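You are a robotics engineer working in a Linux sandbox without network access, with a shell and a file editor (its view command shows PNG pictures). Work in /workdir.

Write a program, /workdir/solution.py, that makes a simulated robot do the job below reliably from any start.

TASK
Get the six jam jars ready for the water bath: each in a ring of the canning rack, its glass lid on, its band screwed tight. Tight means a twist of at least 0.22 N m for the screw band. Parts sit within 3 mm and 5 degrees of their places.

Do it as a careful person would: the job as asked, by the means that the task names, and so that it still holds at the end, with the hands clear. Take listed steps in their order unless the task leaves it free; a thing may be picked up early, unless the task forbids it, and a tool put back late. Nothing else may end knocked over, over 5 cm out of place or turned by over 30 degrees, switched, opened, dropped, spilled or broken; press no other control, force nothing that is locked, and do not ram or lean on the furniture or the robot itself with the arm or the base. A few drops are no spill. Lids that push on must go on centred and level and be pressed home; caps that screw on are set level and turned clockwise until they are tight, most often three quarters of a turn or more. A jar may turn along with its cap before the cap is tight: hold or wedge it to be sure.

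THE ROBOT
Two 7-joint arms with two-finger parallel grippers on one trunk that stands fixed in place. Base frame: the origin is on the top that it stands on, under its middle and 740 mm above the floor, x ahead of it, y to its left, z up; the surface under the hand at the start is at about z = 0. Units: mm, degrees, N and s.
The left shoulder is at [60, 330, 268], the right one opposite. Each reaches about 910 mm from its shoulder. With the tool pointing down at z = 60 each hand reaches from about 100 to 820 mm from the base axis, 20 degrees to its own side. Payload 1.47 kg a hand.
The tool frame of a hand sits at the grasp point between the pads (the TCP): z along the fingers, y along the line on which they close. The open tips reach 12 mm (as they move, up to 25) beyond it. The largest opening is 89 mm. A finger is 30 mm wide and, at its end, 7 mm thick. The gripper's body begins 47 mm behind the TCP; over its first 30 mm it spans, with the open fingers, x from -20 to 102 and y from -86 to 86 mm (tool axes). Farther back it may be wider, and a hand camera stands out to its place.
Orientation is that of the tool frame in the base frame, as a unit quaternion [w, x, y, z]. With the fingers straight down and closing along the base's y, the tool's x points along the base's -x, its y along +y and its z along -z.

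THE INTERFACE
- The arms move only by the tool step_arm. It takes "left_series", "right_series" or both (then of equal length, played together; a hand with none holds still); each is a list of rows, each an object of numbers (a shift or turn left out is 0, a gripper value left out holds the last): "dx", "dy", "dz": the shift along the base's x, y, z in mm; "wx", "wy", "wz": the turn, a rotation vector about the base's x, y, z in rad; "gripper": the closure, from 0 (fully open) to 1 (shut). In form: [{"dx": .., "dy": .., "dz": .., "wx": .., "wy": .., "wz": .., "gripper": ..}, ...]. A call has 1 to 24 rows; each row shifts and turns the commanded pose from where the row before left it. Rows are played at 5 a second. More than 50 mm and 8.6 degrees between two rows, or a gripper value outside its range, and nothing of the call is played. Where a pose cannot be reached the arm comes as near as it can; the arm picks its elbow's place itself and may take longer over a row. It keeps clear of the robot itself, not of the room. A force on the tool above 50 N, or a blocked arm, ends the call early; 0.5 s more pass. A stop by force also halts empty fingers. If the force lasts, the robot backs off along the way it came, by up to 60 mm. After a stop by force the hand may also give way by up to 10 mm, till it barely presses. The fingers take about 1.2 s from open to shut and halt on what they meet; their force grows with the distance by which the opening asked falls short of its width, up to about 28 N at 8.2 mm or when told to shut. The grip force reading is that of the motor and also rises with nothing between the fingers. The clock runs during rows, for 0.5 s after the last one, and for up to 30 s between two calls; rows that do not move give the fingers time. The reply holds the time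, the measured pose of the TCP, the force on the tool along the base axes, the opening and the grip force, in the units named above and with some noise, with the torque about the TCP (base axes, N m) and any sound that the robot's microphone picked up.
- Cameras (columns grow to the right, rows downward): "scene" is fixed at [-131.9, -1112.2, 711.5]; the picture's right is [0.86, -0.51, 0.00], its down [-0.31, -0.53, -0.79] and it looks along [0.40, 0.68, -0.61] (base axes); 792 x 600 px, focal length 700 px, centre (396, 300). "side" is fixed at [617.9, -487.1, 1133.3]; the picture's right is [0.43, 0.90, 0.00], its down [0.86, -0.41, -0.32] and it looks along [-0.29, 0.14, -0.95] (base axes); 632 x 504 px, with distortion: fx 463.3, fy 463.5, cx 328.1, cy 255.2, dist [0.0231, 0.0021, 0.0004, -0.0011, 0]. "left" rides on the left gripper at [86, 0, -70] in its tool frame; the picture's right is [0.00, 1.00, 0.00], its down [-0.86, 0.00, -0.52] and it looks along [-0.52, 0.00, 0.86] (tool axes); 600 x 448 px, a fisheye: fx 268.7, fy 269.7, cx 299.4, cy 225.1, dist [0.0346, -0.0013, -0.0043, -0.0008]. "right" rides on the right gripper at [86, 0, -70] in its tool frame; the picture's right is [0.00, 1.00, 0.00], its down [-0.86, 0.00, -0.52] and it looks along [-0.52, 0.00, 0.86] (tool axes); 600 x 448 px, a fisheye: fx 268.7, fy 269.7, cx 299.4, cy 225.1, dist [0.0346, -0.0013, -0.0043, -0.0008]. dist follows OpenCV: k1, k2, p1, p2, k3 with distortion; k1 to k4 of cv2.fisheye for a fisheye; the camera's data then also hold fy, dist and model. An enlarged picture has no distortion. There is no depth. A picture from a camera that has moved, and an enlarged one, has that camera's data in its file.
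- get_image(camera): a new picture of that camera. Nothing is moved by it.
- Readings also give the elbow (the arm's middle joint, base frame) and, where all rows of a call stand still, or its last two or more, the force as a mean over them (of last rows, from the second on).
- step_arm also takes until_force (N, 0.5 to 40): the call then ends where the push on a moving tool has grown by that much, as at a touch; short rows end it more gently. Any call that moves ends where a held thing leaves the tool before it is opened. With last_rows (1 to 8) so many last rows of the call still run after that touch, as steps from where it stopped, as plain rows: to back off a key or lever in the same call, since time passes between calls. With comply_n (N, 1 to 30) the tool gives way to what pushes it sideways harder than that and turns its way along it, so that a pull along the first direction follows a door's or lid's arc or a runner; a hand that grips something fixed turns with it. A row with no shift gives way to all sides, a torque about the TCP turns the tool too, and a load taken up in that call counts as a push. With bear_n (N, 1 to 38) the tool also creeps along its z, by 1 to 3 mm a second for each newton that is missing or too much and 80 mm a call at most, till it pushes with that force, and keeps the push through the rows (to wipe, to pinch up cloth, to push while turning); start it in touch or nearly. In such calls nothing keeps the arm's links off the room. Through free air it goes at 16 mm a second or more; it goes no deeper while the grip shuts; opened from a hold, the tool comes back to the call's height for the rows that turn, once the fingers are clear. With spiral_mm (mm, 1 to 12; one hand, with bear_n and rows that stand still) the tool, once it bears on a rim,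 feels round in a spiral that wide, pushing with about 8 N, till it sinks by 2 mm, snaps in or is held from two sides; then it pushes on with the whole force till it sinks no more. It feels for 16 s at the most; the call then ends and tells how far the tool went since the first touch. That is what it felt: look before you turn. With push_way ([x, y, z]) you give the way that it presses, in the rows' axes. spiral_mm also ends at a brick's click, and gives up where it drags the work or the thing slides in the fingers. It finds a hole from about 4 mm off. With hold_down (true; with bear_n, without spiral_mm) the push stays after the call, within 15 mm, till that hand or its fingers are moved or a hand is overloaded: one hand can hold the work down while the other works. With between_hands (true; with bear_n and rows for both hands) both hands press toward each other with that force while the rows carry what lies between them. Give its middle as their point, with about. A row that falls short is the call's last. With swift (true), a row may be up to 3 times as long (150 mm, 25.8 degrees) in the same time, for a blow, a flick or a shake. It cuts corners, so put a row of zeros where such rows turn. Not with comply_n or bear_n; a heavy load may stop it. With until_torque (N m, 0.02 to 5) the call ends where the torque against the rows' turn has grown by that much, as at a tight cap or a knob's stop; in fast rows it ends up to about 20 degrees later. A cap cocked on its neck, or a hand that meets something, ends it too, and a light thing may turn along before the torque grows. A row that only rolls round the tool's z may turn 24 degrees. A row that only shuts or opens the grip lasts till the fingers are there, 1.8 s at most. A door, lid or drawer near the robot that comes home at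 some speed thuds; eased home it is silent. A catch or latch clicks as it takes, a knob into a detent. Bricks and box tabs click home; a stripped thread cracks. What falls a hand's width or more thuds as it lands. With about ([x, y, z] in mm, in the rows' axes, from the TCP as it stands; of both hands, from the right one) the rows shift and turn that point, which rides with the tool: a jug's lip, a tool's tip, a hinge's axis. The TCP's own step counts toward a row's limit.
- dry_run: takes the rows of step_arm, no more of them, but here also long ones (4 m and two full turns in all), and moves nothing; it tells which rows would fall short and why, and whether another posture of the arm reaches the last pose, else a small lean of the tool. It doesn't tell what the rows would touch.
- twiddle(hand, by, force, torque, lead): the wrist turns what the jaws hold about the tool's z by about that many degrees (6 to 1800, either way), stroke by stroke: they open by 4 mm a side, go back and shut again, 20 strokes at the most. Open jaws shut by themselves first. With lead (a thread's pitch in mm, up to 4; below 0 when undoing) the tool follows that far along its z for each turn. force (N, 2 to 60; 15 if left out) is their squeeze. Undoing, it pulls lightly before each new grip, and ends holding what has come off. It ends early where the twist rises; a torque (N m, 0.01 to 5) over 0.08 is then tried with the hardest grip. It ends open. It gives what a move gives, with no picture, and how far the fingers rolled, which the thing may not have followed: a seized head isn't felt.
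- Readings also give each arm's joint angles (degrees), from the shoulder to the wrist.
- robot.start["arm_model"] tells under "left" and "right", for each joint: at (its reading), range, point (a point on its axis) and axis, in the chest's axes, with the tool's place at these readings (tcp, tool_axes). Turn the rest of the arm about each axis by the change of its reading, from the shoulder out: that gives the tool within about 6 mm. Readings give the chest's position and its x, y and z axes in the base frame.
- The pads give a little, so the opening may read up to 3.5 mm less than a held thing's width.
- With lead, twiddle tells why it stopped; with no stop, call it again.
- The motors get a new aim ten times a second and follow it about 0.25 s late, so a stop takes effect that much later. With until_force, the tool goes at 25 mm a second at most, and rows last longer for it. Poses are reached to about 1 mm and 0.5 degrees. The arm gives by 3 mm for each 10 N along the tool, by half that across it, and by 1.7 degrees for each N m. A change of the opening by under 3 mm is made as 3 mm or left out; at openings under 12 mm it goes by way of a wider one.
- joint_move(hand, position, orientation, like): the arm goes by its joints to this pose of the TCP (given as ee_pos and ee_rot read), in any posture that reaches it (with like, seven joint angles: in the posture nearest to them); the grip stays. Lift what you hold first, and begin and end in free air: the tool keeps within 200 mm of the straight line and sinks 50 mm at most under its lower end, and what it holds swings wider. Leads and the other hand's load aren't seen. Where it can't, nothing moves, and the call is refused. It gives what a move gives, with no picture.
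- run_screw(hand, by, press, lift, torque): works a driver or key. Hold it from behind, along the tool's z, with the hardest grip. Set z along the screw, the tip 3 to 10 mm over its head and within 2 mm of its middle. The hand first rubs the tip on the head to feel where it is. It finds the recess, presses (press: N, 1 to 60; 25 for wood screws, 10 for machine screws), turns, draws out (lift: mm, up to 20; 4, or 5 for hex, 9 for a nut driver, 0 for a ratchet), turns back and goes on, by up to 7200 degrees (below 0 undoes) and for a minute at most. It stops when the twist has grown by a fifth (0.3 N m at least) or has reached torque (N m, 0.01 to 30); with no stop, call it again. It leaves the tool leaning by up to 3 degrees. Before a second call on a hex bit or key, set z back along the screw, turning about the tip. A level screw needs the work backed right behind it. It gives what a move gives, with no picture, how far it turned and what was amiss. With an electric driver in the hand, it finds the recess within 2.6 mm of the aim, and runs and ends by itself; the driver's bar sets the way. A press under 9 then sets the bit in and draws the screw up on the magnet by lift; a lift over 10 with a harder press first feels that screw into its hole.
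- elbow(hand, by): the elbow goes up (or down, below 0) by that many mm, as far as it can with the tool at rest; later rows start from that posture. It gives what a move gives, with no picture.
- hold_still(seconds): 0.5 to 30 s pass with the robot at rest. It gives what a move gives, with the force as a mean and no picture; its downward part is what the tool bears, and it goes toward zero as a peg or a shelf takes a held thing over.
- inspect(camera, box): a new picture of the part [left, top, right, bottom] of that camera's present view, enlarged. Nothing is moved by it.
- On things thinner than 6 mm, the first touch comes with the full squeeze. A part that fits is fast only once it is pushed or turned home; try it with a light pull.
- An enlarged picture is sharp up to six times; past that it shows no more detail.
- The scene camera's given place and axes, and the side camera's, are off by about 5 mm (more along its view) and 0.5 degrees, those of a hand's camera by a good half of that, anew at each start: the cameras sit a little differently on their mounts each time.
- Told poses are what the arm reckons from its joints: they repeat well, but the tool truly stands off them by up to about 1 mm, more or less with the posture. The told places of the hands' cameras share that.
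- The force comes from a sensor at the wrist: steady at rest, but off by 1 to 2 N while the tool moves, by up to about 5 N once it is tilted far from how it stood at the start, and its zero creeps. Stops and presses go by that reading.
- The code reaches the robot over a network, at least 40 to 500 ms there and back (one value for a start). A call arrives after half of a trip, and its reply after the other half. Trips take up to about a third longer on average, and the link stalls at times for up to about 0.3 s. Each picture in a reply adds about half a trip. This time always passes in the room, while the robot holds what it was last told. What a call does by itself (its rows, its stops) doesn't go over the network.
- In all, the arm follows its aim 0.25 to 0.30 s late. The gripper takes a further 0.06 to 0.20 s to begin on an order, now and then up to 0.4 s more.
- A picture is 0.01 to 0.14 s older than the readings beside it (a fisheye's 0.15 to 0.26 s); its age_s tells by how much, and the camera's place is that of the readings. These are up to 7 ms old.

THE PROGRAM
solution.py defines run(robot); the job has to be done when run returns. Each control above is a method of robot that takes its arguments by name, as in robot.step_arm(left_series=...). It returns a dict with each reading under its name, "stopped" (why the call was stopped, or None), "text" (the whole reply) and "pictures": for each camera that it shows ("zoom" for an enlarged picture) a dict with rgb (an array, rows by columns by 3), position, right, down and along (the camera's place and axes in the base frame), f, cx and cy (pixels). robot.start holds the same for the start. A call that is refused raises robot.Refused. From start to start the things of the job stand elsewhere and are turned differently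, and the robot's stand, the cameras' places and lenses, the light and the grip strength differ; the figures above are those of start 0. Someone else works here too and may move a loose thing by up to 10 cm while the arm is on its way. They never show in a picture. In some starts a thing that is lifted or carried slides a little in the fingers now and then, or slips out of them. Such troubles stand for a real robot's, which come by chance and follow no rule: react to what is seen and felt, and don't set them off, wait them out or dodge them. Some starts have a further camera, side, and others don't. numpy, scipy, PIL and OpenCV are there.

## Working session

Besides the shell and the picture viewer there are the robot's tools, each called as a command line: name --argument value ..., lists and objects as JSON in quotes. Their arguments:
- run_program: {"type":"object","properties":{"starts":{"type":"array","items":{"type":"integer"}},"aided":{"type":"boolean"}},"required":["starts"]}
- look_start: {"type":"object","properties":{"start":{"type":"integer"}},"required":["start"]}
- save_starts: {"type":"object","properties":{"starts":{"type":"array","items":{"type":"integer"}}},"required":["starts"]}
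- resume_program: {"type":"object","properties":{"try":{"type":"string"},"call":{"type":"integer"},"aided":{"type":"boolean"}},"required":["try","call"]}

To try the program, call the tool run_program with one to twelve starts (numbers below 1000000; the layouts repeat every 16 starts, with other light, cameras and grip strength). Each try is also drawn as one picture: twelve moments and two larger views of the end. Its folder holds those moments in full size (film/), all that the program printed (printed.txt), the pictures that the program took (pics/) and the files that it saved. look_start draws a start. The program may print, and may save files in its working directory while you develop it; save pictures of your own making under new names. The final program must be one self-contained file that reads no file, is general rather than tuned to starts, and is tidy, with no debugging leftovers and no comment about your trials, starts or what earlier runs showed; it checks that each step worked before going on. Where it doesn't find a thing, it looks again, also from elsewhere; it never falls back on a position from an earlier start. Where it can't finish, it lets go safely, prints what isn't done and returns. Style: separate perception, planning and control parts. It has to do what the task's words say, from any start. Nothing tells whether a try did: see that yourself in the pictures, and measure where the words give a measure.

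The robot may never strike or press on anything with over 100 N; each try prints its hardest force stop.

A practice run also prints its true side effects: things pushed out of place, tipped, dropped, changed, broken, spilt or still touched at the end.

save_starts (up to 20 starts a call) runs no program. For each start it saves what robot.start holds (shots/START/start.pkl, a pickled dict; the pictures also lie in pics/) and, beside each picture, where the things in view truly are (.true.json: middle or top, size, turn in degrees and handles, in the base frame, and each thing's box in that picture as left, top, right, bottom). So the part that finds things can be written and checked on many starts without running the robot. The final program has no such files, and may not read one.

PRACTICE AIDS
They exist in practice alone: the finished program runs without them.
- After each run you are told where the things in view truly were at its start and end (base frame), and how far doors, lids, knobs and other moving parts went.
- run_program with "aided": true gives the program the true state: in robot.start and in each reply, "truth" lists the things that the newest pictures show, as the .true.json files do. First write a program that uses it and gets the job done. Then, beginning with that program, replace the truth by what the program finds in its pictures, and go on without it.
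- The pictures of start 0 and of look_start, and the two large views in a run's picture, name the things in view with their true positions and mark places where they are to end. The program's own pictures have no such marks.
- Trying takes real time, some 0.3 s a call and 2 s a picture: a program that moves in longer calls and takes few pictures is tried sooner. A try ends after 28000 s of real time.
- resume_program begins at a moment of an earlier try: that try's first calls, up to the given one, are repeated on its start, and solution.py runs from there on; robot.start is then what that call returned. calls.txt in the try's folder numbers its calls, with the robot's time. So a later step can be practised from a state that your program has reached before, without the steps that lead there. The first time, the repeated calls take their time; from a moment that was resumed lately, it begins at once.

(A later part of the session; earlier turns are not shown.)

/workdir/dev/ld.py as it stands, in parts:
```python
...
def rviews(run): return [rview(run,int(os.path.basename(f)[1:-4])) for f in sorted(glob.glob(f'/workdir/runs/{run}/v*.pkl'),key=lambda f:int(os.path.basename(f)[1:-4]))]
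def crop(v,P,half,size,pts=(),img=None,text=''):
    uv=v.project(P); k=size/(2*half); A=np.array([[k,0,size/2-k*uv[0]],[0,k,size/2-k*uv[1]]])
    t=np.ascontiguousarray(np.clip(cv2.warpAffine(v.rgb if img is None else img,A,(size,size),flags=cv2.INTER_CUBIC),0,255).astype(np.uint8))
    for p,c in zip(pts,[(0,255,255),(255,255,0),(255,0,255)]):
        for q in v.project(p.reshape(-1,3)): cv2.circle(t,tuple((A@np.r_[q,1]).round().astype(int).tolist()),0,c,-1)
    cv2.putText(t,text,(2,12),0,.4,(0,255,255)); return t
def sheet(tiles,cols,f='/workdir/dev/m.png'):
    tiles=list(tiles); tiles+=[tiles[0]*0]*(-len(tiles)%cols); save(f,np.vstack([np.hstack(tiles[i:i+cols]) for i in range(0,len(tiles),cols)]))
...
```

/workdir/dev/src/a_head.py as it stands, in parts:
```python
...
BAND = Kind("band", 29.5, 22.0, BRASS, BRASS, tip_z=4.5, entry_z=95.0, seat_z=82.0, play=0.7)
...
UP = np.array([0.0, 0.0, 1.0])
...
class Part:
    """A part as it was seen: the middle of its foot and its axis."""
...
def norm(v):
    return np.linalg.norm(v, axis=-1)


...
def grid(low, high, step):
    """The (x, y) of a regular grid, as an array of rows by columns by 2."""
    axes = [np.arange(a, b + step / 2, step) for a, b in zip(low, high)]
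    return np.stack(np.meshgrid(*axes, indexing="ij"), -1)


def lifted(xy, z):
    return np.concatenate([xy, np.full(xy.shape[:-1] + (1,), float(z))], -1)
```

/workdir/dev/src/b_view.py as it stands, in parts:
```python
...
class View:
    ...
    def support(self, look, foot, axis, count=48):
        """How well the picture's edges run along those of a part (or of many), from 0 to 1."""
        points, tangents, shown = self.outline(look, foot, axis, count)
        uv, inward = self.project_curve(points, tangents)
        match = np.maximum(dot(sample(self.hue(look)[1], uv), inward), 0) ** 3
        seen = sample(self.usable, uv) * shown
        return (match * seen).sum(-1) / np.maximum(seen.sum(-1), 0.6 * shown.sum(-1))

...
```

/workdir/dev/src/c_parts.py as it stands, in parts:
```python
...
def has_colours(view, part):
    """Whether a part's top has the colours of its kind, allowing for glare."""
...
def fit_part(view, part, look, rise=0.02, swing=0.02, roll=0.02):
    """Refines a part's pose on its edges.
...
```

```bash
cd /workdir && awk '/screw ring/{c++} c==1||c==2' runs/024_start10/log.txt | grep -v "rack \|base \|held \|pick "  | cut -c1-200 | sed 's/^\[[0-9]* [0-9]*s\] *//; s/g\[[^t]*t[0-9]* //'; cat > dev/rep.py <<'EOF'
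"""rep.py RUN... : screw summary"""
import re,sys,glob
for f in sorted(sum((glob.glob(f'/workdir/runs/{a}*/log.txt') for a in sys.argv[1:]),[])):
    L=open(f).read().split('\n'); out=[]; print('==',f.split('/')[-2])
    for l in L:
        if 'screw ring' in l: out.append(dict(h=l.split('screw ring')[1].split()[0]+l.split()[-1][0],s=[],t=[],hd=[],g=[]))
        elif out and 'stroke sunk' in l: out[-1]['s'].append(float(l.split('sunk')[1].split()[0]))
        elif out and '  twist' in l: out[-1]['t'].append(round(100*float(l.split('twist')[1].split()[0]))); out[-1]['hd'].append(float(l.split('heading')[1].split()[0]))
        elif out and 'lifted shift' in l: out[-1]['sh']=l.split('shift')[1].split()[0]
        elif out and 'touched gap' in l: out[-1]['g'].append(round(float(l.split('gap')[1].split()[0])))
    for o in out: print(o['h'],*o['s'],'sh',o.get('sh'),'|',*o['t'],'turn %.0f'%((o['hd'][0]-o['hd'][-1])%360) if o['hd'] else '','|',*o['g'])
EOF
python3 dev/rep.py 024; tail -5 runs/024_start10/log.txt | cut -c1-150
```

```text
screw ring 1 [ 377.8  150.7] left
seated band [ 1.7 -0.3 -0.3] score 0.96 r[379, 150, 48] y-66 t0 s[379, 150, 93] y57 t0
stroke sunk 2.9 from 102.3 [ 379.   150.1   99.4] r[379, 150, 48] y-70 t0 s[379, 150, 90] y117 t0
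back z 96.2
stroke sunk 2.8 from 101.7 [ 378.7  149.9   98.8] r[379, 150, 48] y-122 t0 s[379, 150, 87] y178 t0
back z 95.5
stroke sunk 0.0 from 101.8 [ 378.8  150.8  101.8] r[379, 151, 48] y-61 t0 s[379, 151, 87] y-122 t0
lifted shift 0 weight 3.5 [ 0.3 -0.5 92.7]
twist 0.27 heading 85.8 r[380, 151, 231] y-61 t0 s[380, 151, 270] y-126 t0
twist 0.24 heading 82.9 r[380, 151, 231] y-61 t0 s[380, 151, 270] y-127 t0
twist 0.28 heading 80.0 r[380, 151, 231] y-61 t0 s[380, 151, 270] y-127 t0
twist 0.50 heading 77.7 r[379, 151, 231] y-62 t0 s[379, 151, 270] y-129 t0
touched gap 0.3 [ 377.6  151.3]
seated closed jar [-0.3  0.3  0. ] score 0.98 r[377, 151, 48] y-108 t0 s[377, 151, 87] y-176 t0
screw ring 2 [ 336.7   82.2] left
SETBACK no band is to be seen in ring 3
jar 0 []
lid 0 []
band 0 []
closed jar 0 []
jar 0 []
lid 0 []
band 0 []
closed jar 0 []
SETBACK no band was within reach
jar 0 []
lid 0 []
band 0 []
closed jar 0 []
jar 0 []
lid 0 []
band 0 []
closed jar 0 []
SETBACK no band was within reach
jar 0 []
lid 0 []
band 0 []
closed jar 0 []
jar 0 []
lid 0 []
band 0 []
closed jar 0 []
SETBACK no band was within reach
jar 0 []
lid 0 []
band 0 []
closed jar 0 []
== 024_start10
1l 2.9 2.8 0.0 sh 0 | 27 24 28 50 turn 8 | 0
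2l sh None |  |
0l 2.8 2.8 0.1 sh 0 | 21 46 turn 3 | 0
3l 3.1 2.9 0.9 sh 0 | 16 18 49 turn 8 | 30 1
5l 3.0 2.5 0.0 sh 0 | 11 73 turn 4 | 0
4l 3.0 3.1 0.3 sh 0 | 11 37 74 turn 5 | 0
[960 1908s]    seated closed jar [-0.7 -0.8  0. ] score 0.98 g[453, 9, 88] y156 t0 r[454, 9, 48] y70 t0
[967 1918s]    rack [ 416.4   80.2] 58.45 0.49
[971 1925s]    rack [ 416.5   80.1] 58.51 0.48
[971 1925s] read rack [3, 3, 2, 3, 3, 3] was [4, 4, 2, 4, 4, 4]
[974 1934s] end [4, 4, 2, 4, 4, 4] real 1261
```

```bash
cd /workdir/dev && awk '/screw ring/{c++} c==2' ../runs/024_start10/log.txt | head -22 | cut -c1-220; grep -n "stop:\|NO WAY" ../runs/024_start10/log.txt | cut -c1-200; grep "seated band" ../runs/023_start10/log.txt | cut -c1-160; cat > t9.py <<'EOF'
from ld import *
T=[]
for v in rviews('024_start10'):
    if 555<v.n<600 or v.n>960:
        P=np.array([336.7,82.2,82]); shifts = grid((-6, -6), (6, 6), 1.0).reshape(-1, 2)
        feet = np.concatenate([P + lifted(shifts, z) for z in (-6,-4,-2,0,2)]); best = feet[v.support(BAND.top, feet, UP).argmax()]
        p=fit_part(v,Part(BAND,best),BAND.top,2.0)
        print(v.n,p.foot,p.score,has_colours(v,p),[(t['name'][0],t['centre'],t['tilt']) for t in v.truth if norm(np.array(t['centre'][:2])-P[:2])<30])
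        T.append(crop(v,P+[0,0,15],90,300,text=str(v.n)))
sheet(T[:10],5)
EOF
python3 t9.py
```

```text
[568 1098s] screw ring 2 [ 336.7   82.2] left
[572 1105s]    rack [ 416.1   80.5] 58.61 0.49
[576 1109s]    rack [ 416.3   80.4] 58.62 0.47
[580 1116s]    rack [ 416.3   80.5] 58.61 0.47
[584 1122s]    rack [ 416.5   79.9] 58.63 0.48
[584 1122s] SETBACK no band is to be seen in ring 3
[594 1136s]    rack [ 416.5   80. ] 58.67 0.48
[598 1143s]    rack [ 416.    79.8] 58.63 0.49
[598 1143s] read rack [3, 3, 2, 3, 3, 3] was [3, 4, 3, 3, 3, 3]
[598 1143s] jar 0 []
[598 1143s] lid 0 []
[598 1143s] band 0 []
[598 1143s] closed jar 0 []
[634 1221s] jar 0 []
[634 1221s] lid 0 []
[634 1221s] band 0 []
[634 1221s] closed jar 0 []
[634 1221s] SETBACK no band was within reach
[642 1247s]    rack [ 416.6   80. ] 58.62 0.49
[646 1255s]    rack [ 416.3   80.6] 58.55 0.47
[646 1255s] read rack [3, 3, 2, 3, 3, 3] was [3, 4, 2, 3, 3, 3]
[646 1255s] jar 0 []
[377 739s]    seated band [ 1.1 -0.6  0. ] score 0.98 g[379, 150, 89] y-178 t0 r[379, 150, 48] y-65 t0 s[379, 150, 93] y57 t0
[406 790s]    seated band [-0.4  1.5  0.1] score 0.98 g[457, 151, 89] y141 t0 r[457, 151, 48] y119 t0 s[457, 151, 93] y-1 t0
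[433 842s]    seated band [ 0.3  1.   0.4] score 0.99 g[374, 13, 89] y-145 t0 r[375, 13, 48] y164 t0
[453 877s]    seated band [-1.  -0.3 -0.1] score 0.99 g[453, 10, 89] y-166 t0 r[453, 10, 48] y107 t0
[477 920s]    seated band [ 0.6 -0.7  0.2] score 0.98 g[336, 81, 89] y-174 t0 r[337, 82, 48] y177 t0
[505 974s]    seated band [ 1.5 -1.2 -0.4] score 0.96 g[498, 77, 89] y-76 t0 r[497, 77, 48] y34 t0 s[497, 77, 93] y-136 t0
559 [333.56  82.79  74.51] 0.17283623125310174 True [('g', [336.0, 85.0, 89.0], 0), ('r', [336.0, 84.0, 48.0], 0)]
568 [338.61  86.31  73.59] 0.31420135979948843 False [('g', [336.0, 85.0, 89.0], 0), ('r', [336.0, 84.0, 48.0], 0)]
572 [333.09  85.07  73.48] 0.2622463622423367 False [('g', [336.0, 85.0, 89.0], 0), ('r', [336.0, 84.0, 48.0], 0)]
576 [332.99  85.81  74.85] 0.25476739790140984 False [('g', [336.0, 85.0, 89.0], 0), ('r', [336.0, 84.0, 48.0], 0)]
580 [338.69  82.74  75.33] 0.28216224868351747 False [('g', [336.0, 85.0, 89.0], 0), ('r', [336.0, 84.0, 48.0], 0)]
584 [339.15  81.49  76.87] 0.24827882385649266 False [('g', [336.0, 85.0, 89.0], 0), ('r', [336.0, 84.0, 48.0], 0)]
587 [338.94  81.9   76.01] 0.2501752525358905 False [('g', [336.0, 85.0, 89.0], 0), ('r', [336.0, 84.0, 48.0], 0)]
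594 [336.08  84.16  70.26] 0.2533678768815699 False [('g', [336.0, 85.0, 89.0], 0), ('r', [336.0, 84.0, 48.0], 0)]
598 [338.1   86.14  75.75] 0.24616644837224153 False [('g', [336.0, 85.0, 89.0], 0), ('r', [336.0, 84.0, 48.0], 0)]
967 [338.05  84.83  72.87] 0.2887830949524264 False [('g', [336.0, 85.0, 89.0], 0), ('r', [336.0, 84.0, 48.0], 0)]
971 [338.41  84.02  73.28] 0.23376127631019725 False [('g', [336.0, 85.0, 89.0], 0), ('r', [336.0, 84.0, 48.0], 0)]
```

View /workdir/dev/m.png

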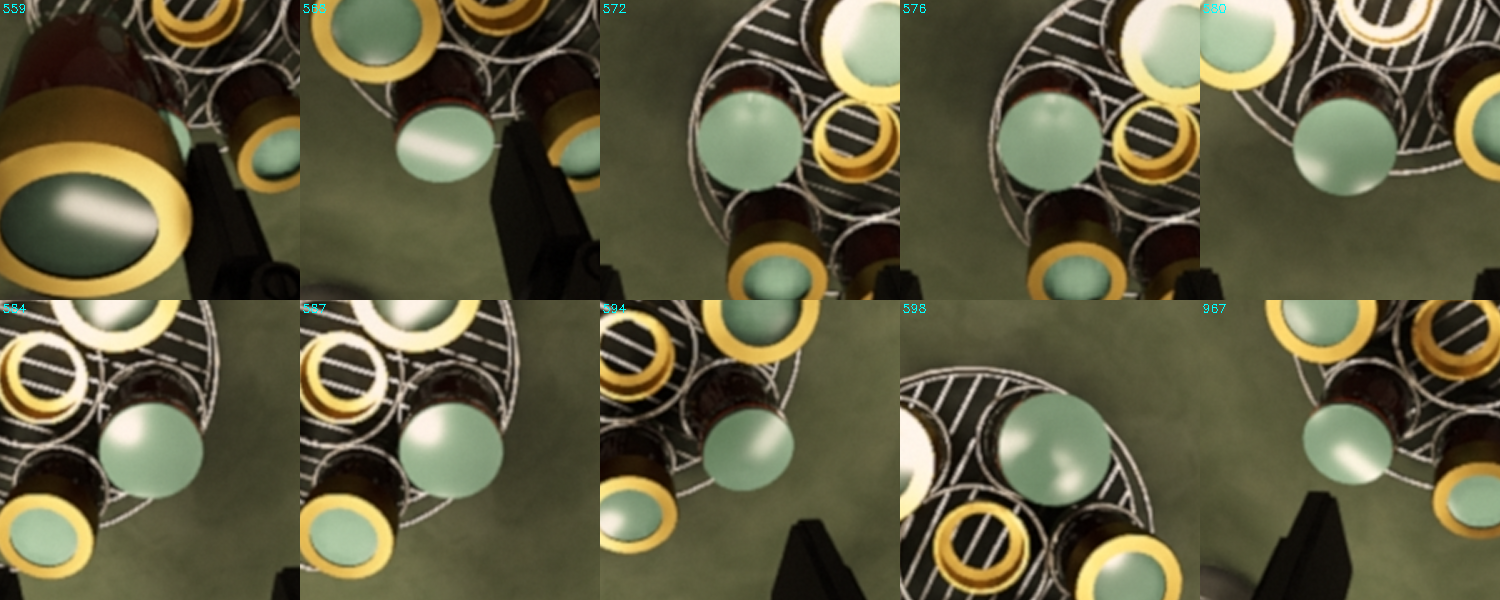

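```bash
cd /workdir/dev && grep -v "s step_arm$\|dry_run$\|hold_still$\|get_image$" ../runs/024_start10/calls.txt | awk '$1>440 && $1<600' | tr '\n' ';'; echo; sed -n '506,560p' ../runs/024_start10/calls.txt | awk '{printf "%s:%s:%s ",$1,$2,substr($4,1,4)}'; echo; ls ../runs/024_start10/film; cat > t9.py <<'EOF'
from ld import *
T=[]
for v in rviews('023_start10')+rviews('024_start10'):
    if 476<v.n<560:
        P=np.array([336.7,82.2,82])
        print(v.n,v.name,[(t['name'][0],t['centre'],t['tilt']) for t in v.truth if norm(np.array(t['centre'][:2])-P[:2])<30])
        T.append(crop(v,P+[30,0,15],170,400,text=str(v.n)))
sheet(T[:8],3)
EOF
python3 t9.py
```

```text
480 922.9 s joint_move;508 977.7 s joint_move;510 982.9 s joint_move;517 996.1 s elbow;590 1132.0 s joint_move;
506:971.9:dry_ 507:973.7:step 508:977.7:join 509:980.3:step 510:982.9:join 511:984.5:step 512:984.9:dry_ 513:990.8:step 514:992.1:step 515:993.5:hold 516:994.0:get_ 517:996.1:elbo 518:996.5:dry_ 519:999.1:step 520:1001.6:step 521:1003.7:step 522:1007.8:step 523:1009.8:step 524:1013.5:step 525:1014.7:step 526:1017.0:step 527:1021.0:step 528:1023.0:step 529:1026.8:step 530:1027.9:step 531:1030.2:step 532:1034.3:step 533:1036.2:step 534:1039.6:step 535:1040.8:step 536:1041.2:dry_ 537:1041.6:dry_ 538:1043.0:hold 539:1045.3:step 540:1047.7:step 541:1049.1:hold 542:1050.5:hold 543:1052.9:step 544:1056.0:step 545:1058.5:step 546:1059.9:step 547:1061.3:hold 548:1062.6:step 549:1064.0:hold 550:1065.1:step 551:1066.6:hold 552:1067.7:step 553:1069.2:hold 554:1070.9:step 555:1073.6:step 556:1074.0:dry_ 557:1076.8:step 558:1078.4:hold 559:1078.8:get_ 560:1081.0:step 
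00_697s.png
01_774s.png
02_858s.png
03_904s.png
04_1008s.png
05_1120s.png
06_1246s.png
07_1381s.png
08_1536s.png
09_1619s.png
10_1798s.png
11_1934s.png
477 right [('g', [336.0, 81.0, 89.0], 0), ('r', [337.0, 82.0, 48.0], 0)]
486 left [('g', [336.0, 81.0, 89.0], 0), ('r', [337.0, 82.0, 48.0], 0)]
493 left [('g', [336.0, 81.0, 89.0], 0), ('r', [337.0, 82.0, 48.0], 0)]
505 left [('g', [336.0, 81.0, 89.0], 0), ('r', [337.0, 82.0, 48.0], 0)]
516 left [('g', [335.0, 85.0, 89.0], 0), ('r', [336.0, 84.0, 48.0], 0)]
559 left [('g', [336.0, 85.0, 89.0], 0), ('r', [336.0, 84.0, 48.0], 0)]
```

View /workdir/dev/m.png

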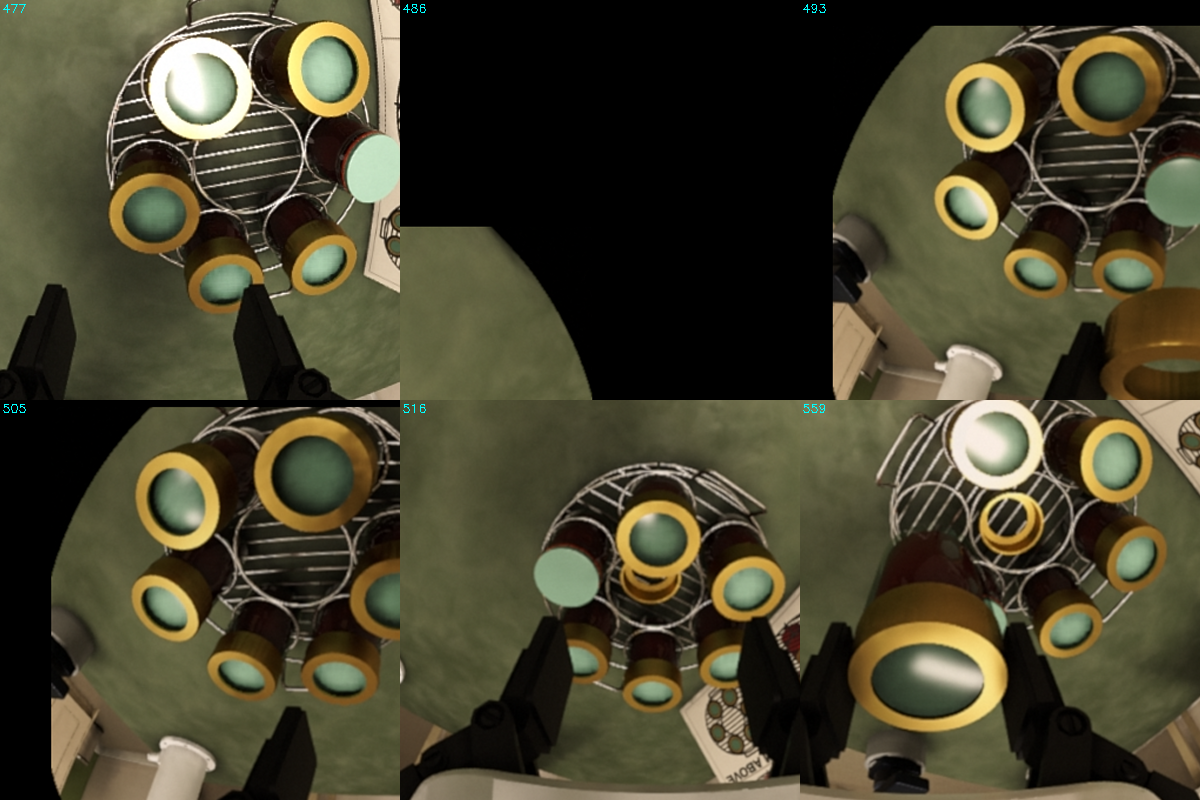

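```bash
cd /workdir && paste <(sed -n '354,505p' runs/023_start10/calls.txt) <(sed -n '354,505p' runs/024_start10/calls.txt) | awk '{d=$2-$6; if ((d-p)>0.45||(p-d)>0.45) print $1,$2,$6,$4; p=d}'; awk '$1>="[455" && $1<="[478"' runs/023_start10/log.txt | cut -c1-140; python3 - <<'EOF'
import cv2,numpy as np
a=[cv2.imread(f'/workdir/runs/024_start10/film/{f}.png') for f in('03_904s','04_1008s')]
print(a[0].shape); cv2.imwrite('/workdir/dev/m.png',np.hstack(a))
EOF
```

```text
394 773.2 774.1 step_arm
402 785.7 786.1 step_arm
409 797.9 797.4 joint_move
425 830.5 831.8 step_arm
428 834.2 836.3 step_arm
429 837.5 838.0 step_arm
430 839.1 840.4 step_arm
449 872.7 872.5 step_arm
463 898.0 896.9 step_arm
467 904.6 902.8 step_arm
469 908.9 905.6 step_arm
473 915.1 911.0 step_arm
474 916.7 913.1 step_arm
480 925.7 922.9 joint_move
481 927.9 924.3 step_arm
[458 885s]    pick [ 527.2 -217.7] moved 0.5 room 25.0 score 0.99 lean 0 [-20, 9, 34, 122, -6, 51, 25]
[465 899s]    held [  0.1   0.   24.3] slid [ 0.  0.  0.] turned 0.0 score 0.69 [-6, 11, 66, 111, -11, 65, -12]
[465 899s]    rack [ 415.7   80.9] 58.69 0.5
[465 899s]    base (array([ 0.1, -1.6]), '0.93')
[469 909s]    touched gap 5.8 [ 336.    81.5]
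[473 915s]    touched gap 0.1 [ 336.6   82.6]
[477 920s]    rack [ 415.9   80.6] 58.72 0.48
[477 920s]    seated band [ 0.6 -0.7  0.2] score 0.98 g[336, 81, 89] y-174 t0 r[337, 82, 48] y177 t0
[477 920s] band [ 95.6  53.2] left ring 5 [ 495.9   78.8] (0, 8, 16, 24, 32)
(400, 640, 3)
```

View /workdir/dev/m.png

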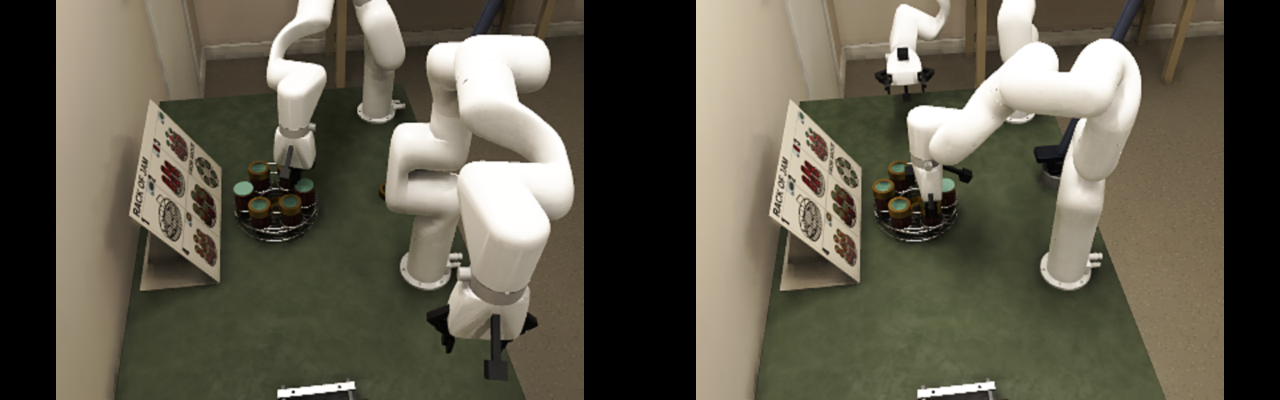

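```bash
cd /workdir && python3 dev/build.py
```

```text
1587 lines
```

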